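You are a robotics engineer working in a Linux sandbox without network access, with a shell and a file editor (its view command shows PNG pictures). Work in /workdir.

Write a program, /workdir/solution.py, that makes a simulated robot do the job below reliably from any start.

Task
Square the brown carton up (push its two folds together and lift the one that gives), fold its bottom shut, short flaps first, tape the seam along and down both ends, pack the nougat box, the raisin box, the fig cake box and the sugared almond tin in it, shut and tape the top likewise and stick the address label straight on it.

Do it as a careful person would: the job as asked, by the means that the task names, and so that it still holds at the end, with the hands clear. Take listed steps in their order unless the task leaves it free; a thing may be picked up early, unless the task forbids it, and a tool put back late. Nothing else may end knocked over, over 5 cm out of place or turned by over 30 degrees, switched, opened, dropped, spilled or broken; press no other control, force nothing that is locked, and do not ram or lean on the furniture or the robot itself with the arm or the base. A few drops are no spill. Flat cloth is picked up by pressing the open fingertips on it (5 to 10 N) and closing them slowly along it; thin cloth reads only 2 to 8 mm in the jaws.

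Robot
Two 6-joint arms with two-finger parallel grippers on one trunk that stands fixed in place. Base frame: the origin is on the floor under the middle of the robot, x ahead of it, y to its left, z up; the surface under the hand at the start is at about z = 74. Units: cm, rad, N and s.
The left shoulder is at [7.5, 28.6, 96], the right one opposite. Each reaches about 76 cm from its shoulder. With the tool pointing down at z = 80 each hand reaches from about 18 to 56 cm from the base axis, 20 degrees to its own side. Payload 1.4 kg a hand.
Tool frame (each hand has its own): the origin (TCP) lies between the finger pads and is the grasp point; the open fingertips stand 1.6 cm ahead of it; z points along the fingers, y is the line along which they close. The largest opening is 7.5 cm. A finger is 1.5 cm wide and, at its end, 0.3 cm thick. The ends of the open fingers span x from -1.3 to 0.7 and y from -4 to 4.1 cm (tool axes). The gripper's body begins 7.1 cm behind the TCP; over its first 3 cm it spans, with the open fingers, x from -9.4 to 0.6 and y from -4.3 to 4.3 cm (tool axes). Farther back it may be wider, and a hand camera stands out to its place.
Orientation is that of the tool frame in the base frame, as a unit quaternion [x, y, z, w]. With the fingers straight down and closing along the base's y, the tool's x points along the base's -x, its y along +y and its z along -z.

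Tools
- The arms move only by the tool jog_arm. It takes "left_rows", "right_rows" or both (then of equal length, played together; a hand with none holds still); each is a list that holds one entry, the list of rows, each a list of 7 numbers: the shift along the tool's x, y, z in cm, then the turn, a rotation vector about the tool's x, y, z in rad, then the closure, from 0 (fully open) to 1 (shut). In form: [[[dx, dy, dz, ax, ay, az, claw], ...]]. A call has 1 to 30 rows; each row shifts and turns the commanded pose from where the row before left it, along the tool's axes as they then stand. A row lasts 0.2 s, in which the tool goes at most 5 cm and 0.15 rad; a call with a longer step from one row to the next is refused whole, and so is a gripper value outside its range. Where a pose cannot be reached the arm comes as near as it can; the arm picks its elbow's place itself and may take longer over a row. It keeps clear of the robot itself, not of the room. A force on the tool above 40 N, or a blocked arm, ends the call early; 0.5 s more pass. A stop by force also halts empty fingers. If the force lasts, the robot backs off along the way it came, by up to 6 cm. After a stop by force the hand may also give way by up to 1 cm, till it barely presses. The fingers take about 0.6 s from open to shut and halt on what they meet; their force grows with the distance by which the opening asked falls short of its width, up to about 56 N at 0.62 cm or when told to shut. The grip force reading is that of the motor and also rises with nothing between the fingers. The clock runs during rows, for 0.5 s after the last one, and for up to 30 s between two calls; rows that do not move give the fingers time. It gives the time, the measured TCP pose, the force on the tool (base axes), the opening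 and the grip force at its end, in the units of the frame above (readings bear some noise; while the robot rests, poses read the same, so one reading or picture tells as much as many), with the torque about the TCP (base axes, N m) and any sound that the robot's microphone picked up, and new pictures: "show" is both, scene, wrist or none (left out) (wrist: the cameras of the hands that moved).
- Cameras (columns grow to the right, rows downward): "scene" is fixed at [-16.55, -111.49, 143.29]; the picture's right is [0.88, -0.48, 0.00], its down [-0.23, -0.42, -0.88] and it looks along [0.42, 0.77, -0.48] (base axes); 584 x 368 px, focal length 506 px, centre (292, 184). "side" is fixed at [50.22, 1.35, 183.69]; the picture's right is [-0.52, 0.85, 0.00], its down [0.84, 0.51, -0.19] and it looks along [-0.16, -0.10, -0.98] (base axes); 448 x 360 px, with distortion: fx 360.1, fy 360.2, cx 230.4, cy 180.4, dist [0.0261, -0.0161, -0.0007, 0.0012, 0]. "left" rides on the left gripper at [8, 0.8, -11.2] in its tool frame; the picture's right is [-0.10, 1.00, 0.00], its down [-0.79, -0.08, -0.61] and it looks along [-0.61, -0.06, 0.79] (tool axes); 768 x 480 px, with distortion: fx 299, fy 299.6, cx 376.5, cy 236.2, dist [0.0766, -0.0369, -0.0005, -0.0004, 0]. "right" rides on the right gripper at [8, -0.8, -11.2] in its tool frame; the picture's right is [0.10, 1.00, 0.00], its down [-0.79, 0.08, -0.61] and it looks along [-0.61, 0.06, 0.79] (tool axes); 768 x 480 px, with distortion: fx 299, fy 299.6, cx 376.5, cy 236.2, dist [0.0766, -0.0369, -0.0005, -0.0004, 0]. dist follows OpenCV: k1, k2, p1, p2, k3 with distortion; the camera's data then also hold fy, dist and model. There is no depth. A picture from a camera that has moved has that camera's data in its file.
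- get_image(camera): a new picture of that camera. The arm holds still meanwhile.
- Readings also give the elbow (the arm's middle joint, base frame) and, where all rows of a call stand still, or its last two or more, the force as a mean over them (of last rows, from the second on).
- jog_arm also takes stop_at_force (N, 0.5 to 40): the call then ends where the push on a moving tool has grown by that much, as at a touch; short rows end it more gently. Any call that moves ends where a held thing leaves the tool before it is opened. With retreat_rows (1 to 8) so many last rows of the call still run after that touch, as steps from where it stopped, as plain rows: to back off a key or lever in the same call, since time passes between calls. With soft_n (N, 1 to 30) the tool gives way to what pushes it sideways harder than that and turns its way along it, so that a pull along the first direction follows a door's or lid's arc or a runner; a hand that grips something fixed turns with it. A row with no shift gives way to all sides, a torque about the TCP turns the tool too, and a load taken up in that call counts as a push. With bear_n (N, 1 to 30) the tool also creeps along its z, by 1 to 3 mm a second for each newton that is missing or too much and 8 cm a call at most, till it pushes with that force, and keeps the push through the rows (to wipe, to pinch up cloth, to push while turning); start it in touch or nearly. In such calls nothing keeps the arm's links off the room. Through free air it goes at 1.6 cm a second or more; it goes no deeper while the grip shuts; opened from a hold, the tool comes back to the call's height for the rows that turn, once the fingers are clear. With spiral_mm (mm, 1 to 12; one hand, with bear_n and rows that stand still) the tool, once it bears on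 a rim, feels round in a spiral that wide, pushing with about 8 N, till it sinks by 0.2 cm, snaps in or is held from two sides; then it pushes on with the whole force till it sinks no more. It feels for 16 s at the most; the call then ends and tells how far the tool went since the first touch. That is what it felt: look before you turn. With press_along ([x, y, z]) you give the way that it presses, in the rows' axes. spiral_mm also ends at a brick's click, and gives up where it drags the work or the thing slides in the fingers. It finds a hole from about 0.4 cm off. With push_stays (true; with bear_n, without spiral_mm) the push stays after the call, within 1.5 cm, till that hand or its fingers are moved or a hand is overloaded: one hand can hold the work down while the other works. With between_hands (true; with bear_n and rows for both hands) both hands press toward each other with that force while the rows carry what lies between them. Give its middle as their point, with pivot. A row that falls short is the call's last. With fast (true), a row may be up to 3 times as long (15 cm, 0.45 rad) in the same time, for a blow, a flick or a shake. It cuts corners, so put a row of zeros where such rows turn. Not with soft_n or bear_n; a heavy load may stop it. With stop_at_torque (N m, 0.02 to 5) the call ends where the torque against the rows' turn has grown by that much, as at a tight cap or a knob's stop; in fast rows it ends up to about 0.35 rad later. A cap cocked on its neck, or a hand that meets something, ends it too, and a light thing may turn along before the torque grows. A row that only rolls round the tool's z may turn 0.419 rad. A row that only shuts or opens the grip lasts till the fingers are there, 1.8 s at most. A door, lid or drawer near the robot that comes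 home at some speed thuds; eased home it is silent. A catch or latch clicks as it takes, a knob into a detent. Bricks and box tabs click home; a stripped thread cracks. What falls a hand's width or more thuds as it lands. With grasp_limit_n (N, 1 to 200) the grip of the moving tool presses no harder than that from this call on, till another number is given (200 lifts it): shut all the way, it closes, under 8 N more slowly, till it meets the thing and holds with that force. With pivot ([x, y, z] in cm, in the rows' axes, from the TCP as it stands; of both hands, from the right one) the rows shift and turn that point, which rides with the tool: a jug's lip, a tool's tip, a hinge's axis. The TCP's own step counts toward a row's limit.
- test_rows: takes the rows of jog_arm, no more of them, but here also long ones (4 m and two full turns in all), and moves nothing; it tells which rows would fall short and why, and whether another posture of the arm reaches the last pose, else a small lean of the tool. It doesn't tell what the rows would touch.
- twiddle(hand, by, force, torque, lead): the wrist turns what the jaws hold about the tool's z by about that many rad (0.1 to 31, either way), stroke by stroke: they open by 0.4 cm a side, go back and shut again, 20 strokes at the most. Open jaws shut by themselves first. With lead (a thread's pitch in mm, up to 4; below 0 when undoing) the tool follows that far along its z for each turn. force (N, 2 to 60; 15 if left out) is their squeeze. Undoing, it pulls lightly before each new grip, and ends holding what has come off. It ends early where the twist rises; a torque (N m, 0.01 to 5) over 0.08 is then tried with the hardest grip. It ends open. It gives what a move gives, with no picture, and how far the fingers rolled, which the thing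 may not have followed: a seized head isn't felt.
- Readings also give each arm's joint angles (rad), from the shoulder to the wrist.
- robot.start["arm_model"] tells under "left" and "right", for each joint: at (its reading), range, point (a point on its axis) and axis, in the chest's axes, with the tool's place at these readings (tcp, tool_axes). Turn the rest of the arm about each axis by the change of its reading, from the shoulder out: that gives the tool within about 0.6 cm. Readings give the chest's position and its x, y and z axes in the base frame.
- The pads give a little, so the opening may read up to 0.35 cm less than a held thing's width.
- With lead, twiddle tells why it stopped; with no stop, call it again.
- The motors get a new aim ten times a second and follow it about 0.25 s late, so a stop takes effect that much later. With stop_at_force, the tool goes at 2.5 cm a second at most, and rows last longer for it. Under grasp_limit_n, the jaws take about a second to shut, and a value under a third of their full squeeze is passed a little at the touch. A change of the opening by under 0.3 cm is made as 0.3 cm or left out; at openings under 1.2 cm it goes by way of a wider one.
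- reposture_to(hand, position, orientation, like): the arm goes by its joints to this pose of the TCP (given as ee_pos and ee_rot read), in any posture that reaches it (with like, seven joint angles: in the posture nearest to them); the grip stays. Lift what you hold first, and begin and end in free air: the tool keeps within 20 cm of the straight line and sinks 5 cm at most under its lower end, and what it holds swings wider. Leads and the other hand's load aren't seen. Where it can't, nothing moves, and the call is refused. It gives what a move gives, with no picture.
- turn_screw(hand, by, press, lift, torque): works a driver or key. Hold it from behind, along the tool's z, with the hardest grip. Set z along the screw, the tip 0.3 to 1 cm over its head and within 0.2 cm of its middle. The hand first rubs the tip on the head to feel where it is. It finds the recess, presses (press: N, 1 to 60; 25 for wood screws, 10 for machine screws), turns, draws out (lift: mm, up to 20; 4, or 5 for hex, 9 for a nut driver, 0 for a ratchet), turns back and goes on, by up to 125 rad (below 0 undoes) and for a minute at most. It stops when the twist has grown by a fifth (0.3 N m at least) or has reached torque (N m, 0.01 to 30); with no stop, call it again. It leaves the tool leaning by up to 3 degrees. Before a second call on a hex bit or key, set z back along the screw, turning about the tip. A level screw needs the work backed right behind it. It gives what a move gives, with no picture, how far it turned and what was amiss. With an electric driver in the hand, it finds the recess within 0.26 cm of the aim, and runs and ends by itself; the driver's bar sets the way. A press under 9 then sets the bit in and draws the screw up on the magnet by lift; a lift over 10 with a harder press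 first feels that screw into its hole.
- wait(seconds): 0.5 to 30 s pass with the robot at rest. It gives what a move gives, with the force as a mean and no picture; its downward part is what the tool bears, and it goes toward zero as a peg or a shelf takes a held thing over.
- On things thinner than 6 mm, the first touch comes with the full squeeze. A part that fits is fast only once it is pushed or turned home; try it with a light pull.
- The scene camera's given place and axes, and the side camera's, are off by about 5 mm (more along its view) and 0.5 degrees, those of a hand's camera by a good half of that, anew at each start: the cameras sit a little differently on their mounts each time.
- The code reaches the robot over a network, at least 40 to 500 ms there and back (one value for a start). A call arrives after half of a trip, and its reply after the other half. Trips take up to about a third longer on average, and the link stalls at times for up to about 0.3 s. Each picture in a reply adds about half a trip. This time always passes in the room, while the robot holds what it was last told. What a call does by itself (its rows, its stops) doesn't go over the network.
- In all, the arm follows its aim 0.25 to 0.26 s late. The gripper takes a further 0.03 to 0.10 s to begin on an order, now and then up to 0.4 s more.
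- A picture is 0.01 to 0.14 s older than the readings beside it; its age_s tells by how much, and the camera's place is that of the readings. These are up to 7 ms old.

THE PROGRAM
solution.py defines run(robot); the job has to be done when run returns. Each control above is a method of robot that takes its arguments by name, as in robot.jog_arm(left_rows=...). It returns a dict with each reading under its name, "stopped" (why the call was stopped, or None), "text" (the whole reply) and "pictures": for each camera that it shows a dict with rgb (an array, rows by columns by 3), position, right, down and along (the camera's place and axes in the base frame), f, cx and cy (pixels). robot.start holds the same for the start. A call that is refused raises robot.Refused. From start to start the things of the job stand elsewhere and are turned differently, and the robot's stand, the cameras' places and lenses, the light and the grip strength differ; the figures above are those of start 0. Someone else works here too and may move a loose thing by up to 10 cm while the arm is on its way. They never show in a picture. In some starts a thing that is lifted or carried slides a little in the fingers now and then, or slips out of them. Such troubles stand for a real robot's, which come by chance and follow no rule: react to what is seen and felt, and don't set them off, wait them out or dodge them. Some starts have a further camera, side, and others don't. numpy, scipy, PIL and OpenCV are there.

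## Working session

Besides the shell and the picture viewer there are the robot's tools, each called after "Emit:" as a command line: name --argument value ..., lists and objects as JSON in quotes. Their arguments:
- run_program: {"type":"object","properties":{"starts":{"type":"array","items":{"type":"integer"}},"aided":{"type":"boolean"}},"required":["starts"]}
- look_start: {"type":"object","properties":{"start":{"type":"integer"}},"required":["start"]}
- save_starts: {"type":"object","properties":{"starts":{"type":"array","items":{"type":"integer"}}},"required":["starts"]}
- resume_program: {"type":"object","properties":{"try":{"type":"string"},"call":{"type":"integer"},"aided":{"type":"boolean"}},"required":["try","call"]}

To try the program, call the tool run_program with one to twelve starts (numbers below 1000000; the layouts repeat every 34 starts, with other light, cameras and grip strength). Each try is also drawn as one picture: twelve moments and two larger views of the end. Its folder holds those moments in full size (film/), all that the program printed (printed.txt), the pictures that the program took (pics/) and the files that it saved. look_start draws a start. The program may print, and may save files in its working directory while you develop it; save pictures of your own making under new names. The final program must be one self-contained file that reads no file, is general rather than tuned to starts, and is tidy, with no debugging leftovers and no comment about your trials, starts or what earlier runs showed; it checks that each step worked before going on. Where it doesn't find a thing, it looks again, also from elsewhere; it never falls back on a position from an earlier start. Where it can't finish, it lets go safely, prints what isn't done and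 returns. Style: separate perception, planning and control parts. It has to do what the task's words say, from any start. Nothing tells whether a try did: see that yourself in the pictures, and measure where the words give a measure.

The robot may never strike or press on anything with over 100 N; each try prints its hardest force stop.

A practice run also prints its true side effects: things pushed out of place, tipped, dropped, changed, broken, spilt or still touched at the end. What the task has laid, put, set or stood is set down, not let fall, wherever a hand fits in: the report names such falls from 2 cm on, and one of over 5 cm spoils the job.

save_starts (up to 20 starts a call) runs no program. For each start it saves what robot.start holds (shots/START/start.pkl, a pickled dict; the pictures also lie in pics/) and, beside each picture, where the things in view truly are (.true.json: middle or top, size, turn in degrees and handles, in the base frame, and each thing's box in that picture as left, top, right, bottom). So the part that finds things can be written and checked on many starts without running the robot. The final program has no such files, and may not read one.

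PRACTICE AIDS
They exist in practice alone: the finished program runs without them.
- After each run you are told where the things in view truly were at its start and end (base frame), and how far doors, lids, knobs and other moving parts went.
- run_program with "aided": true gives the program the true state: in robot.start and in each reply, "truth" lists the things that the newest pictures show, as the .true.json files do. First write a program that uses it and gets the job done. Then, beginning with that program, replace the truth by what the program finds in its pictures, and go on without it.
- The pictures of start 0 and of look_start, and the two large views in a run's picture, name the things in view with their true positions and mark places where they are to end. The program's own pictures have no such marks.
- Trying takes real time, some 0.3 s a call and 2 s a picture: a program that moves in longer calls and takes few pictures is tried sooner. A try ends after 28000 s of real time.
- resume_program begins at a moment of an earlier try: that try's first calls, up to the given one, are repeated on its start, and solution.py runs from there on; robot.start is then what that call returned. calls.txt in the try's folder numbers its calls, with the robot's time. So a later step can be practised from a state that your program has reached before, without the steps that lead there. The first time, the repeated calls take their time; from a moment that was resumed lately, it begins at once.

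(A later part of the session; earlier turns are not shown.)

```bash
cd /workdir; sed -n 1,330p src/j_skills.py
```

```text
# ======================================================================================================================
# Control: the steps of the job
# ======================================================================================================================
class Skill:
    """Steps that share the rig, the eyes and the schedule."""
    ATTEMPTS = 6

    def __init__(self, rig, eyes):
        self.rig, self.eyes, self.world = rig, eyes, rig.world
        self.schedule, self.guesses, self.attempt = None, [], 0

    @property
    def flaps(self):
        return self.world.rest('carton')[1:]

    def insist(self, step, *arguments):
        """Takes a step; after trouble, frees the hands, looks again and takes it anew."""
        for self.attempt in range(self.ATTEMPTS):
            self.guesses = [self.world.guess('carton')]
            try:
                return step(*arguments)
            except Trouble:
                if self.attempt == self.ATTEMPTS - 1:
                    raise
            lost = self.back_off()
            self.eyes.seek('carton', self.guesses)
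            for name in lost:
                self.recover(name)

    def recover(self, name):
        self.eyes.seek(name)

    def foresee(self, place=None, spread=0.8, flaps=(), **shape):
        """The carton is about to come to that place, with those flaps bent; after trouble it may or may not have."""
        self.world.expect('carton', place, spread, **shape)
        self.world.bent(dict(flaps))
        self.guesses.append(self.world.guess('carton'))

    def back_off(self):
        """Frees the hands from whatever they touch; what they carry stays in them. Gives the things that they have lost."""
        rig, world, lost = self.rig, self.world, []
        for hand, arm in rig.arms.items():
            arm.point = TIP
            with contextlib.suppress(Trouble):
                if not self.eyes.resting(hand):
                    rig.lift(0.5, hand)
                    rig.move(**{hand: ()}, rest=4)
                for name, (_, grip) in [item for item in world.held.items() if item[1][0] == hand and arm.gap < 1]:
                    fallen = rig.at(hand) @ grip.inv()
                    world.expect(name, on_table(*fallen.p[:2], fallen.yaw), 2.5, rest=())
                    arm.carry()
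                    lost.append(name)
                if arm.weight:
                    rig.move(**{hand: rig.at(hand).shifted(Z * np.clip(TABLE + 30 - rig.at(hand).p[2], 0, 7))}, speed=6)
                elif not self.eyes.resting(hand):
                    if arm.aim.claw == 1 and arm.gap > 0.12:
                        rig.move(**{hand: max(1 - (arm.gap + 2) / FULL_GAP, 0)}, rest=3)
                    rig.move(**{hand: [rig.at(hand).ahead(-4), rig.at(hand).ahead(-6).shifted(Z * 2)]}, speed=6)
        return lost

    def fitted(self, plan):
        """The plan, suited to where its thing now is."""
        plan = copy.copy(plan)
        plan.follow(self.world)
        tune(self.world, [plan])
        return plan

    def approach(self, plan, stance, claw):
        """Brings the hands to stance(), which hangs on the plan; looks from there, and corrects both."""
        confirmed = False
        for _ in range(3):
            goals, believed = stance(), self.world.place(plan.thing)
            self.eyes.rest(*(hand for hand in HANDS if hand not in goals))
            order = sorted(goals, key=lambda hand: -self.rig.apart(hand, goals[hand]))
            if len(order) == 2 and self.rig.apart(order[0], goals[order[0]]) < 2:
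                self.eyes.rest(order[1])
            for hand in order:
                self.rig.travel(hand, goals[hand], 1 if self.rig.arms[hand].weight else claw[hand] if isinstance(claw, dict) else claw)
            if not self.eyes.see(plan.thing, *goals) and not confirmed:
                self.eyes.seek(plan.thing)
                confirmed = norm(self.world.place(plan.thing).p - believed.p) < 1.5
            kept = (believed.gap(self.world.place(plan.thing)) < vec(2.5, 0.4)).all()
            check(kept or plan.thing == 'carton', f'the {plan.thing} has been moved')
            plan.follow(self.world)
            if all(norm(self.rig.goal(hand).p - pose.p) < 2 for hand, pose in stance().items()):
                return self.rig.reach(**stance())
        raise Trouble(f'the {plan.thing} does not keep its place')

    def pinch(self, force, *hands):
        self.rig.grip(force, *hands)
        check(all(0.1 < self.rig.gap(hand) < 1.0 for hand in hands), 'a flap is not between the fingers')

    def draw(self, move, width):
        """Pinches a thing and draws it over the table to the move's place."""
        rig, hand = self.rig, move.hand
        self.approach(move, lambda: {hand: (move.start @ move.grip).ahead(-5)}, 1 - move.OPENING / FULL_GAP)
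        rig.reach(**{hand: move.start @ move.grip})
        rig.grip(30, hand)
        check(abs(rig.gap(hand) / width - 1) < 0.7, f'the {move.thing} is not between the fingers')
        self.world.expect(move.thing, move.place, 1.0)
        self.guesses.append(self.world.guess('carton'))
        rig.reach(**{hand: move.way() + [move.place @ move.grip]}, speed=7)
        rig.move(**{hand: 1 - (width + 2.6) / FULL_GAP}, rest=3)
        rig.move(**{hand: (move.place @ move.grip).ahead(-5)})

    def bring(self, plan, hinge):
        """Draws the open carton to the plan's place, unless it stands well for it."""
        if not suits(self.world, plan):
            self.draw(best_of(self.world, Bringing.options(self.world, plan.place, hinge)), 0.5)


class Erecting(Skill):
    """From the flat carton to one that stands with its bottom up, and from there, once that is taped, to one with its top up."""
    ATTEMPTS, hover = 8, 0.52

    def slide(self):
        rig, world = self.rig, self.world
        for _ in range(7):
            if suits(world, self.schedule.square, (1.8, 0.06)):
                return
            stroke = Sliding(self.schedule.square.place, start=world.place('carton')).stroke(world)
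            check(stroke, 'the flat carton cannot be slid')
            self.approach(stroke, lambda: stroke.pressing(0, 4), 1)
            hands, end = list(stroke.points), stroke.shares[-1]
            rig.reach(**stroke.pressing(0, 2))
            rig.move(**stroke.pressing(0, 0.7, stroke.PRESS), speed=3)
            self.foresee(stroke.pose(end), 1.5)
            rig.move(**{hand: [stroke.pressing(share, 0.7, stroke.PRESS)[hand] for share in stroke.shares] for hand in hands}, speed=6)
            rig.track(**stroke.pressing(end, 0.7, stroke.PRESS), tries=2)
            rig.lift(5, *hands)
            check(self.eyes.see('carton', *hands), 'the flat carton is not to be seen')

    def square(self):
        plan = self.fitted(self.schedule.square)
        if plan.opened <= plan.AJAR:
            if plan.opened < 7:
                self.world.expect('carton', rest=())
                self.slide()
            plan = self.fitted(plan)
            self.crack(plan)
        if abs(plan.opened - 90) > 8:
            self.raise_wall(plan)
        check(abs(self.world.rest('carton')[0]) < 12, 'the carton does not stay square')

    def pin_rim(self, plan):
        """Runs the left finger against the upper flap's edge and presses on the rim before it; gives that pose.
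        Its height, against that at which it presses on the table, tells what it has met."""
        rig, ahead = self.rig, plan.fold.R[:, 0]

        def press(pose):
            rig.move(left=[pose, Push(pose, ahead - Z * 6.5, plan.RIM_TIP)], speed=2, rest=2)
            return (rig.at('left') @ plan.RIM_TIP)[2]

        table = press(plan.rim(-9.6, -0.1))
        rig.move(left=[plan.rim(-9.6, 0), plan.rim(-9.3, 1.3)])
        rig.skim('left', ahead, 2.8, self.hover)
        pinned = rig.goal('left').shifted(ahead * 0.6 - Z * 0.65)
        height = press(pinned) - table
        self.hover = np.clip(self.hover + 0.1 * (height <= 0.1) - 0.1 * (height >= 0.5), 0.3, 0.8)
        check(0.1 < height < 0.5, 'the finger has missed the rim')
        return pinned.shifted(Z * 0.4)

    def crack(self, plan):
        """Pins the lower side by the rim of a flap, feels for the right fold, pushes it in and raises it part way."""
        rig, ahead = self.rig, lambda distance: plan.fold.R[:, 0] * distance
        self.approach(plan, lambda: dict(left=plan.rim(-9.6, 2.5), right=plan.crack(0, 0, (-17.2, 2.5))), 0)
        rig.move(left=plan.rim(-9.6, 1.0), right=plan.crack(0, 0, (-16.7, 1.3)))
        pinned = self.pin_rim(plan)
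        met = rig.skim('right', plan.fold.R[:, 1], 3.6, 0.3)
        check(met, 'the fold was not felt')
        flat, force = (plan.fold.inv() @ met @ plan.LOWER_TIP)[1:] - (0, 0.1), 1.15 + 0.08 * self.attempt
        rig.move(right=plan.crack(0, force, flat), speed=2.5)
        rig.move(right=[plan.crack(angle, force, flat) for angle in (5, 15, 25, 35, 45, 56)], speed=4, rest=10)
        rig.move(right=[plan.crack(44, 0, flat), plan.crack(30, 0, flat - (0.5, 0)), plan.crack(25, 0, flat - (3, 0))], speed=6)
        rig.move(left=[pinned.shifted(Z * 0.6), pinned.shifted(ahead(-2.8) + Z), pinned.shifted(ahead(-5.5) + Z * 2)], speed=6)
        self.foresee(rest=[70])
        self.world.belief.loosen('carton', (0, 0, 0, 8))

    def raise_wall(self, plan):
        """Pins the lower side, and bends the walls well past square till they stay square."""
        rig, world = self.rig, self.world
        self.approach(plan, lambda: dict(left=plan.pin(-9, 1.8), right=plan.under(plan.opened)), 1)
        check(plan.opened > plan.AJAR, 'the flat carton has not opened')
        pinned, first = plan.pin(-5.7, 0.6), min(plan.opened, 87) - 9
        rig.reach(left=plan.pin(-6.1, 1.5), speed=4)
        rig.move(left=[pinned, Push(pinned, Z * -9, plan.LEFT_TIP)], speed=3, rest=2)
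        rig.move(right=[plan.lift(angle) for angle in (first, 13, 25, 45, 65, 87) if angle >= first], speed=7)
        self.guesses = [(plan.place, 1.0, lying_carton, [shear]) for shear in (80, 60, 40, 20, 5)]
        for attempt in range(4):
            rig.move(right=[plan.lift(angle) for angle in np.linspace(87, 138, 4)], rest=10)
            rig.move(right=[plan.lift(angle, 0) for angle in (125, 105, 87, 68)], rest=2)
            if attempt:
                check(self.eyes.see('carton', *HANDS, guesses=self.guesses), 'the carton is not to be seen')
                if not 6 < world.rest('carton')[0] < 25:
                    break
        rig.move(left=[pinned.shifted(Z * 0.6), pinned.ahead(-3).shifted(Z * 0.6), pinned.ahead(-7).shifted(Z)], speed=5)

    def upend(self):
        self.roll_up(self.schedule.upend, BOTTOM_UP)

    def right(self):
        self.roll_up(self.schedule.right, TOP_UP)

    def roll_up(self, plan, hinge):
        """Rolls the lying carton onto its far end by its side flaps, taking a new grip half way."""
        rig, world = self.rig, self.world
        if len(world.rest('carton')) == 5:
            return
        if self.fitted(plan).lack > max(plan.lack + 1, 4.5):
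            self.draw(best_of(world, self.fitted(plan).bringings(world.place('carton'), plan.start)), 0.5)
        plan = self.fitted(plan)
        self.approach(plan, lambda: plan.rolled(0, False, 0, 3.6), 0.55)
        rig.reach(**plan.rolled(0, False), speed=5)
        self.pinch(10, *HANDS)
        self.foresee(plan.end @ Pose(X * -4) @ plan.mouth.inv() @ world.place('carton'))
        self.foresee(plan.place, 1.2, shape=partial(standing_carton, hinge), rest=np.zeros(5))
        rig.both([plan.rolled(turn, False, 0.8) for turn in range(10, 50, 10)] + [plan.rolled(50, False, 0.3)])
        for hand in HANDS:
            rig.move(**{hand: 0.6}, rest=2)
            rig.reach(**{hand: plan.rolled(50, True, 0.3)[hand]}, speed=8)
            self.pinch(10, hand)
        rig.both([plan.rolled(turn, True, 1.0) for turn in range(60, 91, 10)] + [plan.rolled(90, True)], rest=2)
        rig.move(0.6, 0.6, rest=3)
        rig.both([plan.rolled(90, True, 0, 5)], speed=6)
        check(self.eyes.see('carton', *HANDS), 'the carton does not stand')

    def topple(self):
        """Lifts the upturned carton by its near end, so that it swings round, and lays it on its far wall."""
        rig, world, force = self.rig, self.world, 6.0
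        if world.shapes['carton'] is toppled_carton:
            return
        plan = self.fitted(self.schedule.topple)
        self.approach(plan, lambda: plan.taking(0.8, 0, 5), 0)
        rig.reach(**plan.taking(1.0))
        rig.move(**plan.taking(), speed=4)
        rig.move(**plan.taking(0, force), speed=3)
        self.foresee(plan.place, 1.5, shape=toppled_carton, rest=())
        rig.both([plan.lifting(share, force) for share in np.linspace(0.1, 1, 10)], speed=6, rest=6)
        rig.both([plan.lowering(share, 0, force) for share in np.linspace(0, 1, 6)], speed=3)
        rig.move(**plan.lowering(1, 0.6), speed=3)
        rig.both([plan.lowering(1, 1.2, 0, 2), plan.lowering(1, 1, 0, 6)])
        check(self.eyes.see('carton', *HANDS), 'the carton does not lie on its end wall')


class Closing(Skill):
    """Shuts the upper flaps, short ones first."""

    def crease(self, hinge, flap):
        """Bends a short flap in a pinch, so that its crease is no longer stiff."""
        rig = self.rig
        self.bring(self.schedule.tuck[hinge], hinge)
        plan = self.fitted(self.schedule.tuck[hinge])
        self.approach(plan, lambda: dict(left=plan.short_pinch(flap, 0, 5.8)), 0.4)
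        if self.flaps[flap] > 18:
            return
        rig.reach(left=plan.short_pinch(flap, 0), speed=8)
        self.pinch(45, 'left')
        self.foresee(flaps={flap: 28})
        rig.move(left=[plan.short_pinch(flap, angle) for angle in (13, 25, 40, 52)], rest=12)
        rig.move(left=plan.short_pinch(flap, 28))
        rig.move(left=0.6, rest=2)
        rig.move(left=[plan.short_pinch(flap, 28, 3), plan.short_pinch(flap, 20, 7)])

    def fold(self, plan, pair, force, angles, rests, place):
        """Pushes two facing flaps in at once, which spring back to about the rests (flap: angle); held between the hands
        at the third angle, the carton is drawn to the place."""
        rig = self.rig
        self.approach(plan, lambda: pair(22, 0, 4.5, 1), 0.3)
        rig.move(**pair(22), speed=4)
        self.foresee(place, flaps=rests)
        for i, angle in enumerate(angles):
            plan.place = place if i > 2 else plan.place
            error = rig.track(**pair(angle, force), within=0.7)
            check(error < 2.5 and all(norm(arm.force) < 21 for arm in rig.arms.values()), 'the flaps do not give')
        rig.wait(2.5)
        rig.relax(*HANDS)
        rest = min(rests.values())
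        rig.both([pair(rest + 20), pair(rest, 0, 0, 1.5), pair(rest - 25, 0, 1, 2.2), pair(15, 0, 3.5, 2)])
        seen = self.eyes.see('carton', *HANDS)
        check(seen and all(self.flaps[flap] > 0.7 * rest for flap in rests), 'the flaps have not stayed down')

    def restore(self, hinge, *stations):
        """After trouble, draws the carton back to the station that it is turned most like, while a flap stands up to draw it by."""
        if self.attempt and min(self.flaps) < 30:
            self.bring(min((plans[hinge] for plans in stations), key=lambda plan: plan.place.gap(self.world.place('carton'))[1]), hinge)

    def fold_shorts(self, hinge):
        self.restore(hinge, self.schedule.tuck)
        plan = self.fitted(self.schedule.tuck[hinge])
        self.fold(plan, plan.shorts, 3.4, (38, 55, 75, 98, 122 if hinge == BOTTOM_UP else 110), {0: 70, 2: 70}, plan.place)

    def take_long(self, plan, flap, place):
        """Pinches a long flap's end, and by it carries the carton to the place."""
        rig = self.rig
        taking = lambda up=0.0: plan.long_pinch(flap, max(self.flaps[flap] - 3, 0), 6 * (flap == 3), up)
        self.approach(plan, lambda: dict(right=taking(4.5).ahead(-3.6) if abs(plan.place.yaw) < 35 else taking().ahead(-6.5)), 0.45)
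        rig.reach(right=taking(), speed=8)
        rig.move(right=(plan.long_pinch(flap, 3, 2), 1), rest=5, grasp_limit_n=45)
        check(0.1 < rig.gap('right') < 1.0, 'a long flap is not between the fingers')
        self.foresee(flaps={flap: 3})
        self.carry(Bringing(place, start=plan.place, hand='right', grip=plan.place.inv() @ plan.long_pinch(flap, 3)))
        plan.follow(self.world)

    def carry(self, course):
        """Draws the carton along in legs; after each, the hand leads by as much as the carton is seen to lag."""
        rig, world, grip = self.rig, self.world, course.grip
        if (course.start.gap(course.place) < vec(0.7, 0.025)).all():
            return
        tune(world, [course])
        far = (course.start.gap(course.place) > vec(6, 0.3)).any()
        for shares in [np.linspace(0, 0.6, 5), (0.75, 0.9, 1), (1,), (1,)] if far else [(0, 0.5, 1), (1,)]:
            self.foresee(course.pose(shares[-1]), 1.2)
            rig.reach(right=[course.pose(share).shifted(Z * 0.35) @ grip for share in shares], speed=8)
            check(norm(rig.arms['right'].force) < 18, 'something holds the carton back')
            if self.eyes.see('carton', 'right'):
                grip = world.place('carton').inv() @ rig.goal('right').shifted(Z * -0.35)
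            check((grip.gap(course.grip) < vec(3.5, 0.2)).all(), 'the carton does not follow the hand')
            if (world.place('carton').gap(course.place) < vec(0.7, 0.025)).all():
                break

    def bend_long(self, plan, flap, *angles):
        self.foresee(flaps={flap: 37, 0: 86, 2: 86})
        for angle in angles:
            self.rig.track(right=Push(plan.long_pinch(flap, angle, 2), -Z), tries=1)
            check(norm(self.rig.arms['right'].force) < 20, 'a long flap does not give')

    def leave_long(self, plan, flap):
        rig = self.rig
```

```bash
cd /workdir; sed -n 331,660p src/j_skills.py; cat src/k_job.py
```

```text
        rig.wait(3)
        rig.move(right=plan.long_pinch(flap, 42), speed=6)
        rig.move(right=0.65, rest=2)
        rig.move(right=plan.leaving(flap))
        check(self.eyes.see('carton', 'right') and self.flaps[flap] > plan.BENT, 'a long flap has not stayed in')

    def tuck(self, hinge):
        """Bends the near long flap in while the left fingers hold both short flaps down."""
        rig, plan = self.rig, copy.copy(self.schedule.tuck[hinge])
        if self.flaps[1] > plan.BENT:
            return
        self.restore(hinge, self.schedule.tuck)
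        plan.follow(self.world)
        self.take_long(plan, 1, self.schedule.tuck[hinge].place)
        rig.travel('left', plan.hold(2.5, 14, 5, 15), 1)
        if self.eyes.see('carton', *HANDS):
            plan.follow(self.world)
        rig.reach(left=[plan.hold(2.5, 5, 5, 8), plan.hold(3, -6, 4.5)], speed=8)
        rig.move(left=Push(plan.hold(3.2, -6, -1.2), Z * -2.5), speed=5)
        check(norm(rig.arms['left'].error) < 2.2, 'the short flaps do not go down')
        self.bend_long(plan, 1, 20, 38)
        rig.move(left=[plan.hold(3.2, -6, 2), plan.hold(3, 5, 3, 8), plan.hold(3, 16, 4, 15)])
        self.bend_long(plan, 1, 54, 70)
        self.leave_long(plan, 1)

    def turn_and_bend(self, hinge):
        """Swings the carton lengthwise to its place by its far long flap, and bends that in."""
        plan = copy.copy(self.schedule.seal[hinge])
        near = (self.world.place('carton').gap(plan.place) < vec(2.6, 0.2)).all()
        if self.flaps[3] > plan.BENT and near and (self.attempt != 1 or suits(self.world, plan)):
            return
        self.restore(hinge, self.schedule.tuck, self.schedule.seal)
        plan.follow(self.world)
        self.take_long(plan, 3, self.schedule.seal[hinge].place)
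        self.bend_long(plan, 3, 25, 50, 70)
        self.leave_long(plan, 3)

    def fold_longs(self, hinge):
        self.turn_and_bend(hinge)
        station = self.schedule.seal[hinge]
        plan = self.fitted(station)
        self.fold(plan, plan.longs, 6.5, (45, 62, 74, 75, 84), {1: 51, 3: 51}, station.place)
        check(self.attempt > 1 or suits(self.world, station), 'the carton has left its place')


class Handling(Skill):
    """Takes things up, and sets them down."""

    def take(self, plan, force, width, weight, balls):
        rig, hand = self.rig, plan.hand
        self.world.expect(plan.thing)
        self.approach(plan, lambda: {hand: plan.hover}, 0)
        rig.reach(**{hand: plan.pose.shifted(Z * 2).ahead(-0.7)})
        rig.move(**{hand: plan.pose}, speed=4)
        check(rig.arms[hand].error[2] > -1.0, f'the fingers do not get down beside the {plan.thing}')
        rig.settle(hand)
        rig.grip(force, hand)
        check(abs(rig.gap(hand) - width) < 0.7, f'the {plan.thing} is not between the fingers')
        rig.arms[hand].carry(weight, plan.grip.inv() @ (Z * 2.5), balls)
        self.world.take(plan.thing, hand, plan.grip)
        rig.move(**{hand: plan.pose.shifted(Z * 8)})

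    def lower(self, hand, way):
        """Lowers what the hand carries along the way, and stops holding its weight."""
        rig = self.rig
        for pose in way[:-1]:
            rig.move(**{hand: pose}, speed=7)
            check(norm(rig.arms[hand].error) < 2.0, 'something is in the way')
            check(rig.gap(hand) > 1, 'the jaws are empty')
            rig.settle(hand, within=0.3, tries=1)
        rig.move(**{hand: way[-1]}, speed=3)
        rig.arms[hand].carry()
        rig.move(**{hand: ()})

    def set_down(self, plan):
        rig, hand = self.rig, plan.hand
        pose = plan.place @ self.world.place(plan.thing).inv()
        rig.travel(hand, pose.shifted(Z * 7))
        self.lower(hand, [pose.shifted(Z * z) for z in (2, 0.1)])
        self.world.expect(plan.thing, plan.place, rest=())
        rig.move(**{hand: 0}, rest=3)
        rig.move(**{hand: [pose.shifted(Z * 2).ahead(-0.7), pose.shifted(Z * 3).ahead(-4)]})


class Filling(Handling):
    """Moves the goods out of the way, and later into the carton."""

    def take_goods(self, plan):
        ware = self.world.shapes[plan.thing]
        self.take(plan, 18 if plan.thing == TIN else 14, ware.size[1], 1.2, goods_load(ware, plan.grip))

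    def shows_inside(self, name):
        plan = copy.copy(self.schedule.pack)
        plan.follow(self.world)
        self.rig.travel('left', plan.above(name), 0, [name])
        return (self.world.colour([self.rig.view('left')], GOODS[name].paint, plan.floor()) or 0) > 0.015

    def recover(self, name):
        """Finds a thing that has left the jaws. It is packed if it shows in the carton, or was over it and shows nowhere else."""
        world = self.world
        if world.shapes['carton'] is lying_carton:
            return self.eyes.seek(name)
        if not self.shows_inside(name):
            with contextlib.suppress(Trouble):
                self.eyes.seek(name)
            if footprint(world.place('carton')).distance(world.place(name).p + Z) > 0:
                return
        world.remove(name)

    def any_grip(self, name):
        grips = [goods_grip(self.world.shapes[name], cos_sin(tilt)[1] + along, tilt) for along in (0, -1.5, 1.5)[:1 if name == TIN else 3]
                 for tilt in (0, 15, -15, 30, 45, 60)]
        return best_of(self.world, Fetching.options(self.world, name, grips))

    def park(self, name, for_long=True):
        world = self.world
        if name not in world.held:
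            if for_long and not self.schedule.in_the_way(world, name):
                return
            self.take_goods(self.any_grip(name))
        self.set_down(self.schedule.parking(world, name, for_long))

    def clear(self):
        """Parks the goods that are in the way, those first that are easiest to take."""
        waiting = set(GOODS)
        while names := [name for name in sorted(waiting) if self.schedule.in_the_way(self.world, name)]:
            name = min(names, key=lambda name: self.any_grip(name).lack)
            self.insist(self.park, name)
            waiting.remove(name)

    def pack(self, name):
        rig, world, plan = self.rig, self.world, copy.copy(self.schedule.pack)
        if name not in world.shapes:
            return
        if world.swing(name) > plan.SWING:
            self.park(name, for_long=False)
        if name not in world.held:
            self.bring(plan, TOP_UP)
            if self.schedule.packing_grip(world, name).lack > 2.5:
                self.park(name, for_long=False)
            self.take_goods(self.schedule.packing_grip(world, name))
        plan.follow(world)
        world.expect('carton', spread=0.4)
        self.approach(plan, lambda: dict(left=plan.above(name)), 1)
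        check(world.swing(name) <= plan.SWING, f'the {name} has swung round in the jaws')
        way = [foot @ plan.grip(name) for foot in plan.way(name)]
        self.lower('left', way[1:])
        world.expect(name, plan.way(name)[-1], rest=())
        rig.move(left=1 - (world.shapes[name].size[1] + 0.9) / FULL_GAP, rest=3)
        rig.move(left=way[-2::-1])
        self.recover(name)
        check(name not in world.shapes, f'the {name} is not in the carton')


class Taping(Handling):
    """Rolls the tape up the far wall, along the seam and down the near wall, while the left hand holds the carton."""
    origin = None

    @property
    def parted(self):
        return self.rig.heard.rfind('snap') > self.rig.heard.rfind('rip')

    def roll(self, plan, *way, tries=1):
        """Leads the roller along the way; gives what it lacks of the end, in the carton's axes."""
        arm = self.rig.arms['right']
        arm.point = plan.grip.inv().p
        if way[1:]:
            self.rig.move(right=[plan.roller(*at) for at in way[:-1]], speed=4)
        self.rig.track(tries, 0.4, 4, right=plan.roller(*way[-1]))
        error, arm.point = arm.error, TIP
        return error @ plan.place.R

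    def roll_on_wall(self, plan, *way):
        """The same against an end wall, which may give way: the plan moves along with it, by the distance given back."""
        lack = self.roll(plan, *way)[0]
        self.rig.arms['right'].aim.trim -= 0.8 * lack * plan.place.R[:, 0]
        plan.place = plan.place @ Pose(X * -lack)
        return -lack

    def watch(self, plan, *hands):
        """Looks where the shut carton has got to."""
        self.foresee(plan.place, rest=(self.world.rest('carton')[0], 90, 88, 90, 88))
        if self.eyes.see('carton', *hands):
            plan.follow(self.world)

    def take_gun(self, plan):
        """Takes the gun up, drawing it nearer first if it lies too far off for the grip."""
        place = self.world.place('gun')
        fetch, self.origin = best_of(self.world, plan.gun_fetches(place), 1.5), self.origin or place
        if norm(fetch.place.p - place.p) > 1:
            self.draw(best_of(self.world, Drawing.options(fetch.place, place)), HANDLE_WIDTH)
        self.take(fetch, 200, HANDLE_WIDTH, 4.0, plan.gun_load())

    def tape(self, hinge):
        rig, world, plan = self.rig, self.world, self.fitted(self.schedule.seal[hinge])
        if 'gun' not in world.held:
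            self.take_gun(plan)
        world.expect('carton', spread=0.4)
        self.approach(plan, lambda: dict(left=plan.weigh(7), right=plan.roller(plan.END + 1.8, 3, 36)), 0.2)
        for z, force in ((3.6, 1), (2, 7), (0.2, plan.WEIGHT)):
            error = rig.track(2, left=plan.weigh(z, force))
        check(error < 1.5, 'the long flaps do not lie flat')
        felt = copy.copy(plan)
        self.lay_far_leg(felt)
        self.lay_far_half(plan, felt)
        self.lay_near_half(felt)
        self.push_on(felt, plan.pushed.place)
        self.lay_near_leg(felt)
        world.expect('carton', spread=1.0)
        views = self.eyes.see('carton', 'left')
        check(views and min(self.flaps[1::2]) > 75, 'the tape does not hold the flaps')

    def lay_leg(self, plan, side, stops, forces):
        """Rolls along the far (1) or near (-1) wall by the stops (z, slope), ever harder till the tape is heard running."""
        wall, off = side * plan.END, side * (plan.END + 1.0)
        for force in forces:
            self.roll(plan, (off, *stops[0]), tries=3)
            self.rig.heard, yielded = '', 0.0
            for stop in (stops[0], *stops):
                yielded += self.roll_on_wall(plan, (wall, *stop, -side * force * (1 if abs(yielded) < 3 else 0.6)))
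            if 'rip' in self.rig.heard:
                return
            self.roll(plan, (off + side * 0.5, *stops[-1]))
        raise Trouble('the tape does not take on an end wall')

    def lay_far_leg(self, plan):
        end, r = plan.END, plan.ROLLER
        self.roll(plan, (end + 1.8, 1, 28), (end + 1.8, 1 - plan.leg, 18))
        self.lay_leg(plan, 1, [(-plan.leg, 10), (-0.6 * plan.leg, 13), (-1.2, 20)], (4, 6, 8))
        self.roll(plan, (end + 0.3, 0.3, 28), tries=2)
        self.watch(plan, *HANDS)
        self.roll(plan, (end - 0.2 * r, r, 32), (end - r - 1.4, r + 0.5, 33, -2), tries=2)

    def lay_seam(self, plan, *stops):
        for x, slope, press in stops:
            lack = self.roll(plan, (x, plan.ROLLER, slope, -2, press))
            if lack[0] < -1.2:
                self.rig.relax('right')
                self.roll(plan, (x - lack[0], plan.ROLLER + 0.9, slope, -2), (x, plan.ROLLER + 0.9, slope, -2), tries=2)
                lack = self.roll(plan, (x, plan.ROLLER, slope, -2, press))
            check(abs(lack[1]) < 2.2 and lack[2] < 1.8, 'the roller has left the seam')
        check('rip' in self.rig.heard and 'snap' not in self.rig.heard, 'the tape does not run')
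        self.rig.heard = ''

    def lay_far_half(self, held, plan):
        """Rolls up to the left hand, which then lets go and looks where the carton is."""
        edge, stop = plan.END - plan.ROLLER, (plan.place.inv() @ held.place).p[0] + held.HALFWAY
        self.rig.heard = ''
        self.lay_seam(plan, (edge - 1.8, 30, 4), ((edge + stop) / 2 - 0.5, 23, 6), (stop, 17, 6))
        self.rig.move(left=held.release())
        self.watch(plan, *HANDS)

    def lay_near_half(self, plan):
        end, r = plan.END, plan.ROLLER
        self.lay_seam(plan, (-2, 28, 6), (-6.7, 39, 6), (r + 0.8 - end, 42, 5))
        self.roll(plan, (r + 0.6 - end, r + 0.6, 42), tries=3)
        self.roll(plan, (-end - 0.5, r, 42), (-end - 0.6, -0.8, 43))
        self.roll(plan, (-end - 0.5, -1.6, 43), tries=3)

    def push_on(self, plan, goal):
        """Pushes the carton on with the roller, to where the gun has room at the near wall."""
        start, distance = plan.place, (plan.place.inv() @ goal.p)[0]
        for share in np.linspace(0, 1, 6):
            plan.place = start @ Pose(X * distance * share)
            self.roll(plan, (-plan.END, -1.7 - 0.5 * share, 44 + 11 * share, plan.drag))
        self.foresee(plan.place)

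    def lay_near_leg(self, plan):
        """Rolls down the near wall while the left hand holds the carton, and tips the blade against it."""
        rig, end, leg = self.rig, plan.END, plan.leg
        rig.travel('left', plan.side_hold(4), 1)
        rig.reach(left=plan.side_hold(2))
        rig.move(left=plan.side_hold(0.2, plan.WEIGHT), speed=4)
        self.watch(plan, 'left')
        check(not self.parted, 'the tape has parted')
        self.lay_leg(plan, -1, [(-2, 55), (-1 - leg / 2, 55), (-leg, 55)], (6, 8.5, 11))
        for slope in (44, 37, 30):
            if not self.parted:
                self.roll(plan, (-end, -leg, slope, 4))
        self.roll(plan, (-end - 3.8, -leg, 35), (-end - 3.8, 2, 35))
        self.world.expect('carton', plan.place)
        rig.move(left=[plan.side_hold(1), plan.side_hold(3).ahead(-10)])

    def put_back(self, hinge=TOP_UP):
        """Lays the gun down as near its first place as the grip allows and, after its last use, pushes it all the way there."""
        world, plan = self.world, copy.copy(self.schedule.seal[hinge])
        if 'gun' in world.held:
            plan.follow(world)
            self.set_down(best_of(world, plan.gun_fetches(self.origin), 1.0))
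        if hinge == TOP_UP and (self.origin.gap(world.place('gun')) > vec(3.2, 0.3)).any():
            self.draw(best_of(world, Drawing.options(self.origin, world.place('gun'))), HANDLE_WIDTH)


class Sticking(Skill):
    """Takes the label off its feeder and sticks it on the lid."""
    peeled = None

    def peel(self):
        rig, world = self.rig, self.world
        plan = self.peeled = best_of(world, (self.fitted(Peeling(roll=roll)) for roll in (90, -90)), 1.8)
        world.expect('feeder')
        self.approach(plan, lambda: dict(left=plan.pinch(5.5, 1)), 0.6)
        rig.reach(left=plan.pinch(2.6, 0.2), speed=5)
        rig.reach(left=plan.pinch(), speed=4)
        rig.grip(40, 'left')
        rig.move(left=plan.way(), speed=4)
        patch = np.array([(x, y, FEEDER_HEIGHT + 0.05) for x in np.arange(-1, 4.5) for y in np.arange(-2.5, 3)])
        check((world.colour(self.eyes.views('left'), 'white', plan.place @ patch) or 0) < 0.3, 'the label is still on the feeder')
        rig.arms['left'].carry(0.02, TIP, np.array([(0, 0, 4, 4.0), (0, 0, 8, 4.0)]))

    def stick(self):
        rig, world = self.rig, self.world
        plan = self.fitted(Labelling(yaw=self.peeled.yaw, roll=self.peeled.roll))
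        world.expect('carton', spread=0.4)
        self.approach(plan, lambda: dict(left=plan.lay(-2.6, 9), right=plan.sweep(4, 4, 0, 9)), 1)
        rig.reach(left=[plan.lay(x, z) for x, z in ((-2.6, 6.2), (-3.5, 4), (-4.1, 2), (-4.3, 0.9))], speed=3)
        rig.reach(right=[plan.sweep(3.5, 2.5), plan.sweep(3.5, 0.8)])
        rig.move(right=[plan.sweep(3.5, 0), plan.sweep(3.5, 0, 5)], speed=3, rest=2)
        rig.move(right=plan.sweep(1, 0, 5), speed=3)
        rig.arms['left'].carry()
        rig.move(left=(plan.lay(-4.3, 1.3), 0.85), rest=4)
        rig.move(left=[plan.lay(-7.4, 1.3), plan.lay(-9.9, 3.5)], speed=3)
        self.eyes.rest('left')
        rig.move(right=plan.sweep(-5, 0, 5), speed=3)
        rig.lift(6, 'right')
        spot = plan.place @ plan.SPOT
        world.put('label', partial(label_blocks, spot.p[2] - TABLE + 0.1), (*spot.p[:2], spot.yaw), (1.5, 1.0, 4.0))
        views = self.eyes.views(*HANDS)
        check(world.update(views, 'label') and world.update(views, 'carton'), 'the label is not on the lid')
        check(abs(wrap(world.place('label').yaw - world.place('carton').yaw)) < 8, 'the label is askew')


# ======================================================================================================================
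# The job
# ======================================================================================================================
class Job:
    def __init__(self, robot):
        self.world = World()
        self.rig = Rig(robot, self.world)
        self.eyes = Eyes(self.rig, self.world)
        self.erecting, self.closing, self.filling, self.taping, self.sticking = self.skills = [
            skill(self.rig, self.eyes) for skill in (Erecting, Closing, Filling, Taping, Sticking)]

    def prepare(self):
        self.eyes.survey()
        schedule = Schedule(self.world)
        for skill in self.skills:
            skill.schedule = schedule

    def steps(self):
        """What is to be done, in words and as calls."""
        erecting, closing, filling, taping, sticking = self.skills
        step = lambda words, action, *arguments: (words, partial(action.__self__.insist, action, *arguments))
        shutting = lambda end, hinge: [
            step(f'crease one short {end} flap', closing.crease, hinge, 2),
            step(f'crease the other short {end} flap', closing.crease, hinge, 0),
            step(f'fold the short {end} flaps', closing.fold_shorts, hinge),
            step(f'bend one long {end} flap in', closing.tuck, hinge),
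            step(f'bend the other long {end} flap in', closing.turn_and_bend, hinge),
            step(f'fold the long {end} flaps', closing.fold_longs, hinge),
            step(f'tape the {end}', taping.tape, hinge),
            step('put the tape gun back', taping.put_back, hinge)]
        return [('find the things', self.prepare), ('clear the work area', filling.clear),
                step('square the carton up', erecting.square), step('stand it bottom up', erecting.upend),
                *shutting('bottom', BOTTOM_UP),
                step('lay it on its end', erecting.topple), step('stand it top up', erecting.right),
                *(step(f'pack the {name}', filling.pack, name) for name in Packing.SLOTS),
                *shutting('top', TOP_UP),
                step('take the label', sticking.peel), ('stick the label on', sticking.stick),
                ('clear the hands', partial(self.eyes.rest, *HANDS))]

    def let_go(self):
        """Sets down what the hands carry, and takes them out of the way."""
        self.taping.back_off()
        actions = [partial(self.filling.park, name) if name in GOODS else self.taping.put_back for name in self.world.held]
        for action in actions + [partial(self.eyes.rest, hand) for hand in HANDS]:
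            with contextlib.suppress(Trouble):
                action()


def run(robot):
    job = Job(robot)
    steps = job.steps()
    for done, (_, action) in enumerate(steps):
        try:
            action()
        except Trouble as trouble:
            job.let_go()
            print(f'Stopped: {trouble}. Not done: ' + '; '.join(words for words, _ in steps[done:-1]) + '.')
            return
    print('Done.')
```

```bash
cd /workdir; cat src/h_rig.py src/i_eyes.py
```

```text
# ======================================================================================================================
# Control: the arms and the cameras
# ======================================================================================================================
class Trouble(Exception):
    """A step has not gone as it should."""


def check(condition, trouble):
    if not condition:
        raise Trouble(trouble)


class Aim:
    """What an arm is asked for in one row: a reading, the joints' lead for its push, and the closure."""

    def __init__(self, pose, lead, claw):
        self.pose, self.lead, self.claw = pose, lead, claw
        self.command, self.drift, self.trim = pose, np.zeros(6), np.zeros(3)


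class Arm:
    """One arm's readings, and the commands that bring its soft, rubbing joints where they are wanted."""
    unsure = False

    def __init__(self, hand):
        self.hand, self.aim, self.point = hand, None, TIP
        self.weight, self.weight_at, self.load = 0.0, TIP, np.zeros((0, 4))

    def read(self, reply):
        self.at = Pose(reply[self.hand + '_ee_pos'], Rotation.from_quat(reply[self.hand + '_ee_rot']).as_matrix())
        self.force, self.gap = np.array(reply[self.hand + '_contact_force'], float), reply[self.hand + '_finger_gap']
        if self.aim is None:
            self.aim = Aim(self.at, np.zeros(6), float(np.clip(1 - self.gap / FULL_GAP, 0, 1)))

    def carry(self, weight=0.0, at=TIP, balls=np.zeros((0, 4))):
        self.weight, self.weight_at, self.load = weight, at, balls

    def forget(self):
        """The robot has set its command to about where the tool is."""
        self.aim, self.unsure = Aim(self.at, np.zeros(6), self.aim.claw), True

    def rebase(self):
        """In free air: takes the robot's command to be the one that holds the tool where it is."""
        lead = self.aim.command.shifted(-self.aim.trim) @ self.aim.pose.inv()
        self.aim.pose, self.aim.command, self.aim.trim = self.at, lead @ self.at, np.zeros(3)

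    @property
    def error(self):
        """From the fingertips, or the point that works, to where it should be."""
        return self.aim.pose @ self.point - self.at @ self.point

    def command(self, aims):
        """Works out each aim's command, which leads the joints by their friction, the load and the push."""
        last, q_last = self.aim, solve_arm(self.hand, self.aim.pose)[0]
        for aim_ in aims:
            q = solve_arm(self.hand, aim_.pose)[0]
            aim_.drift = np.clip(last.drift + (q - q_last) / 0.004, -1, 1)
            aim_.trim = last.trim * math.exp(-norm(aim_.pose.p - last.pose.p) / 15)
            friction = vec(0.004, 0.006 + 0.0002 * norm((aim_.pose.p - ARM_BASE[self.hand])[:2]), 0.009, 0.007, 0.008, 0.006)
            lead = friction * aim_.drift + aim_.lead + strain(self.hand, Push(aim_.pose, Z * self.weight, self.weight_at))
            led = tool_pose(self.hand, q + lead) @ tool_pose(self.hand, q).inv() @ aim_.pose
            aim_.command = within_reach(self.hand, led.shifted(aim_.trim))
            last, q_last = aim_, q
        return aims


class Rig:
    """Both arms and the cameras. Poses are the true ones; the world knows how they read."""

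    def __init__(self, robot, world):
        self.robot, self.world, self.heard = robot, world, ''
        self.arms = {hand: Arm(hand) for hand in HANDS}
        self.take(robot.start)
        pictures = robot.start['pictures']
        self.fixed_cameras = [name for name in pictures if name not in HANDS]
        self.mounts = {hand: View(hand, pictures[hand]).pose.inv() @ self.arms[hand].at for hand in HANDS}

    def take(self, reply):
        if 'left_ee_pos' in reply:
            for arm in self.arms.values():
                arm.read(reply)
        self.heard += str(reply.get('heard') or '')
        return reply

    def call(self, name, **arguments):
        try:
            return self.take(getattr(self.robot, name)(**arguments))
        except self.robot.Refused as refusal:
            raise Trouble(f'the robot refused a call ({refusal})') from None

    def wait(self, seconds):
        self.call('wait', seconds=seconds)

    def view(self, name, picture=None):
        """A new picture of that camera, or a given one, made ready for fitting."""
        view = View(name, picture or self.call('get_image', camera=name)['pictures'][name])
        view.arms = [block for hand in HANDS for block in arm_blocks(hand, self.at(hand), self.arms[hand].gap)]
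        if name in HANDS:
            view.tool = view.pose @ self.mounts[name]
            seen_from = view.tool @ self.at(name).inv()
            view.arms = [block.moved(seen_from) for block in view.arms]
        self.world.balance(view)
        return view

    def at(self, hand):
        return self.world.tool(hand, self.arms[hand].at)

    def goal(self, hand):
        return self.world.tool(hand, self.arms[hand].aim.pose)

    def gap(self, hand):
        return self.arms[hand].gap

    def move(self, left=None, right=None, speed=8.0, rest=1, **options):
        """Follows waypoints: each a pose or push, a closure, or a pair of both. Then rests for some rows."""
        ways = {hand: way if isinstance(way, list) else [way] for hand, way in zip(HANDS, (left, right)) if way is not None}
        tracks = {hand: [self.arms[hand].aim] for hand in ways}
        for i in range(max(map(len, ways.values()))):
            ends = {hand: self.next_aim(hand, tracks[hand][-1], way[i] if i < len(way) else ()) for hand, way in ways.items()}
            count = math.ceil(max(self.rows_between(hand, tracks[hand][-1], end, speed) for hand, end in ends.items()))
            for hand, end in ends.items():
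                start = tracks[hand][-1]
                tracks[hand] += [Aim(start.pose.toward(end.pose, t), start.lead + (end.lead - start.lead) * t, end.claw)
                                 for t in np.linspace(0, 1, count + 1)[1:]]
        self.play({hand: track[1:] for hand, track in tracks.items()}, rest, options)

    def both(self, stances, **how):
        self.move([stance['left'] for stance in stances], [stance['right'] for stance in stances], **how)

    def next_aim(self, hand, last, waypoint):
        pose, lead, claw = last.pose, last.lead, last.claw
        for part in waypoint if isinstance(waypoint, tuple) else (waypoint,):
            if isinstance(part, Pose):
                pose, lead = self.world.reading(hand, part), strain(hand, part)
            else:
                claw = float(part)
        return Aim(pose, lead, claw)

    @staticmethod
    def rows_between(hand, start, end, speed):
        distance, angle = start.pose.gap(end.pose)
        swing = abs(solve_arm(hand, end.pose)[0] - solve_arm(hand, start.pose)[0])[:3].max()
        return max(1, 5 * distance / speed - 1e-6, 80 * swing / speed, angle / 0.1, abs(end.lead - start.lead).max() / 0.02)

    def play(self, tracks, rest, options):
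        """Sends the aims as rows, both hands' together, in calls of 30 at most."""
        tracks = {hand: self.arms[hand].command(track + [copy.copy(track[-1]) for _ in range(rest)]) for hand, track in tracks.items()}
        steps, last = [], {hand: self.arms[hand].aim for hand in tracks}
        for aims in (dict(zip(tracks, row)) for row in zip(*tracks.values())):
            count = math.ceil(max(1, *(np.max(last[hand].command.gap(aims[hand].command) / vec(4.9, 0.148)) for hand in aims)))
            for t in np.linspace(0, 1, count + 1)[1:]:
                steps.append({hand: copy.copy(aims[hand]) for hand in aims})
                for hand in aims:
                    steps[-1][hand].command = last[hand].command.toward(aims[hand].command, t)
            last = aims
        for part in np.array_split(steps, math.ceil(len(steps) / 30)):
            self.jog(part, options)

    def jog(self, steps, options):
        rows = {}
        for hand in steps[0]:
            aims = [self.arms[hand].aim] + [step[hand] for step in steps]
            changes = [(a.command.inv() @ b.command, b.claw) for a, b in zip(aims, aims[1:])]
            rows[hand + '_rows'] = [[[*map(float, d.p), *map(float, rotvec(d.R)), claw] for d, claw in changes]]
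        reply = self.call('jog_arm', **rows, **options)
        for hand, aim_ in steps[-1].items():
            self.arms[hand].aim = aim_
        short = {hand: norm(self.arms[hand].error) for hand in steps[0] if hand + ' hand out of reach' in reply['text']}
        for hand in HANDS if reply['stopped'] else short:
            self.arms[hand].forget()
        check(not reply['stopped'], reply['stopped'])
        check(max(short.values(), default=0) < 2.5, 'a hand fell short of its goal')

    def grip(self, force, *hands):
        """Shuts the jaws."""
        self.move(**dict.fromkeys(hands, 1), rest=6, grasp_limit_n=force)

    def settle(self, *hands, within=0.15, tries=2):
        """In free air: trims the commands till the tools stand at their goals; after overshooting, by less."""
        before = dict.fromkeys(hands, np.zeros(3))
        for _ in range(tries):
            errors = {hand: arm.error for hand, arm in self.arms.items()
                      if hand in hands and within < norm(arm.error) < 2.2 and arm.force @ unit(arm.error) > -10}
            for hand, error in errors.items():
                gain = 1 if before[hand] @ error >= 0 else norm(before[hand]) / (norm(before[hand]) + norm(error))
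                self.arms[hand].aim.trim = self.arms[hand].aim.trim + gain * error
            before.update(errors)
            if errors:
                self.move(**dict.fromkeys(errors, ()))

    def reach(self, speed=6.0, **ways):
        """Moves through free air and settles."""
        self.move(**ways, speed=speed)
        self.settle(*ways)

    def track(self, tries=3, within=0.5, speed=6.0, **goals):
        """In touch: goes to the goals and leans the commands on till the tools are there; gives the error left."""
        for _ in range(tries):
            self.move(**goals, speed=speed)
            error = max(norm(self.arms[hand].error) for hand in goals)
            for hand in goals:
                self.arms[hand].aim.trim = self.arms[hand].aim.trim + 0.8 * self.arms[hand].error
            if error < within:
                break
        return error

    def relax(self, *hands):
        """Takes back what tracking has added to the commands."""
        for hand in hands:
            self.arms[hand].aim.trim = np.zeros(3)

    def lift(self, height, *hands):
        """Stops pushing, where the tools have got to, and raises them."""
        self.relax(*hands)
        self.move(**{hand: [self.at(hand).shifted(Z * z) for z in (0.4, height)] for hand in hands})

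    def room(self, hand, gap=None, save=()):
        """The arm's room, with its jaws that far open, among the things, save the named ones, and beside the other arm."""
        balls = lambda arm, opening=None: np.r_[hand_balls(arm.gap if opening is None or arm.weight else opening), arm.load]
        idle = Room(self.world, other(hand), balls(self.arms[other(hand)]))
        centres, radii = idle.balls(solve_arm(other(hand), self.arms[other(hand)].at)[0])
        return Room(self.world, hand, balls(self.arms[hand], gap), self.world.blocks(*save), (centres[0], radii))

    def apart(self, hand, goal):
        """The room between the arms if this one went to the goal."""
        reads = {side: self.world.reading(hand, goal) if side == hand else self.arms[side].at for side in HANDS}
        return arms_apart(*(solve_arm(side, read)[0] for side, read in reads.items()))[0]

    def travel(self, hand, goal, claw=None, save=()):
        """Goes to the goal by a way that keeps clear of everything."""
        arm = self.arms[hand]
        if arm.unsure:
            arm.rebase()
        claw = arm.aim.claw if claw is None else claw
        room = self.room(hand, FULL_GAP * (1 - claw), save)
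        read = self.world.reading(hand, goal)
        start, (end, stretch) = solve_arm(hand, arm.aim.pose)[0], solve_arm(hand, read)
        check(min(stretch, *(end - JOINT_LOW), *(JOINT_HIGH - end)) > 0, f'the {hand} hand cannot reach its place')
        path = next(filter(None, (room.route(start, end, spare) for spare in (5, 3, 1.5, 0.6))), None)
        check(path, f'there is no way for the {hand} hand')
        self.play({hand: [Aim(pose, np.zeros(6), claw) for pose in room.paced(path)]}, 1, {})
        if arm.unsure or 2 < norm(arm.error) < 5:
            arm.rebase()
            arm.unsure = False
            self.move(**{hand: goal})

    def feel(self, hand, way, reach):
        """Creeps along a line till something holds the tool back, and gives the pose on the line at which it does."""
        arm, start, idle = self.arms[hand], self.goal(hand), self.arms[hand].force
        for gone in np.arange(0.25, reach, 0.25):
            if arm.error @ way < 0.36:
                arm.aim.trim = arm.aim.trim + 0.7 * (arm.error - way * (arm.error @ way))
            self.move(**{hand: start.shifted(way * gone)}, speed=2.5)
            if arm.error @ way > 0.6 or (idle - arm.force) @ way > 3.5:
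                return self.goal(hand).shifted(-way * (arm.error @ way))
        raise Trouble(f'the {hand} hand felt nothing')

    def skim(self, hand, way, reach, hover):
        """Touches the table, then creeps along just over it; gives the pose at which an edge stops it, or None."""
        arm = self.arms[hand]
        self.settle(hand)
        idle, gone = arm.force, 0.0
        start = self.feel(hand, -Z, 3.0).shifted(Z * hover)
        for _ in range(3):
            self.move(**{hand: [start.shifted(Z * 0.8), start.shifted(Z * 0.15)]}, speed=4)
            if arm.error[2] < 0.25:
                break
            arm.aim.trim = arm.aim.trim + Z * arm.error[2]
        for _ in range(math.ceil(reach / 0.3) + 9):
            load, error = arm.force - idle, start.shifted(way * gone) @ TIP - self.at(hand) @ TIP
            if load[2] > 4 and error[2] > 0.12:
                arm.aim.trim = arm.aim.trim + Z * 0.3
            elif gone > 0.5 and (error @ way > 0.7 or -load @ way > 3.5):
                return start.shifted(way * (gone - error @ way))
            else:
                arm.aim.trim = arm.aim.trim + Z * 0.7 * (error[2] if gone else error[2] + 0.1)
                gone += 0.3 * (gone < 1 or error[2] > -0.2)
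            if gone > reach:
                break
            self.move(**{hand: start.shifted(way * gone)}, speed=2.5)
        return None


def look_pose(hand, x, y, z, yaw, tilt, roll):
    """A pose of the left hand from which it looks over the table, or the like one of the right hand."""
    side = 1 if hand == 'left' else -1
    return tip_at((x, side * (y + 4) - 4, z), down(side * yaw, tilt) @ rot(Z, side * roll))


class Eyes:
    """Takes pictures, from the places that it takes, and brings the world up to date with them."""
    REST = (28, 30, 101, -15, 18, 0)
    ROUNDS = ([(36, 28, 97, 0, 8, 0), (38, 24, 95, -20, 20, 70), (47, 14, 95, -22, 42, 0), (40, 18, 96, -10, 15, -70), REST],
              [(46, 36, 99, 5, 30, 0), (44, 8, 99, -25, 25, -40), (32, 14, 97, -20, 2, 30), REST])

    def __init__(self, rig, world):
        self.rig, self.world = rig, world

    def rest(self, *hands):
        for hand in hands:
            if not self.resting(hand):
                self.rig.travel(hand, look_pose(hand, *self.REST))

    def resting(self, hand):
        return norm(self.rig.goal(hand).p - look_pose(hand, *self.REST).p) < 2

    def views(self, *hands):
        return [self.rig.view(name) for name in (*hands, *self.rig.fixed_cameras)]

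    def see(self, name, *hands, guesses=()):
        """Looks at a thing with these hands' cameras and the fixed ones; gives the views, or None if it does not show."""
        views = self.views(*hands)
        return views if self.world.update(views, name, guesses) else None

    def seek(self, name, guesses=()):
        """Looks for a thing from one place after another, with the hands that are empty."""
        hands = [hand for hand in HANDS if not self.rig.arms[hand].weight]
        for look in (self.REST, *self.ROUNDS[0][:-1], *self.ROUNDS[1][:-1]):
            for hand in hands:
                with contextlib.suppress(Trouble):
                    self.rig.travel(hand, look_pose(hand, *look[:2], max(look[2], 101), *look[3:]), 0)
            if self.see(name, *hands, guesses=guesses or self.world.tumbled(name)):
                return
        raise Trouble(f'the {name} is not to be seen')

    def survey(self):
        """Finds all the things, and on the way learns how far the hands are from their readings."""
        rig, world = self.rig, self.world
        first = [rig.view(name, picture) for name, picture in rig.robot.start['pictures'].items()]
        for name in ('carton', 'table', 'poster'):
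            world.find(first, name)
        for looks in self.ROUNDS:
            views = {hand: [] for hand in HANDS}
            for look in looks:
                for hand in HANDS[::-1]:
                    rig.travel(hand, look_pose(hand, *look), 0)
                    views[hand].append(rig.view(hand))
                if world.shapes:
                    world.learn(world.fit([views[hand][-1] for hand in HANDS], list(world.shapes)))
            fixed = self.views()
            for name in (name for name in LOOKS if name not in world.shapes):
                world.find(views['left' if name in ('table', 'feeder', *GOODS) else 'right'] + fixed, name)
            if len(world.shapes) == len(LOOKS):
                world.floor = TABLE
                return
        raise Trouble('not found: ' + ', '.join(name for name in LOOKS if name not in world.shapes))
```

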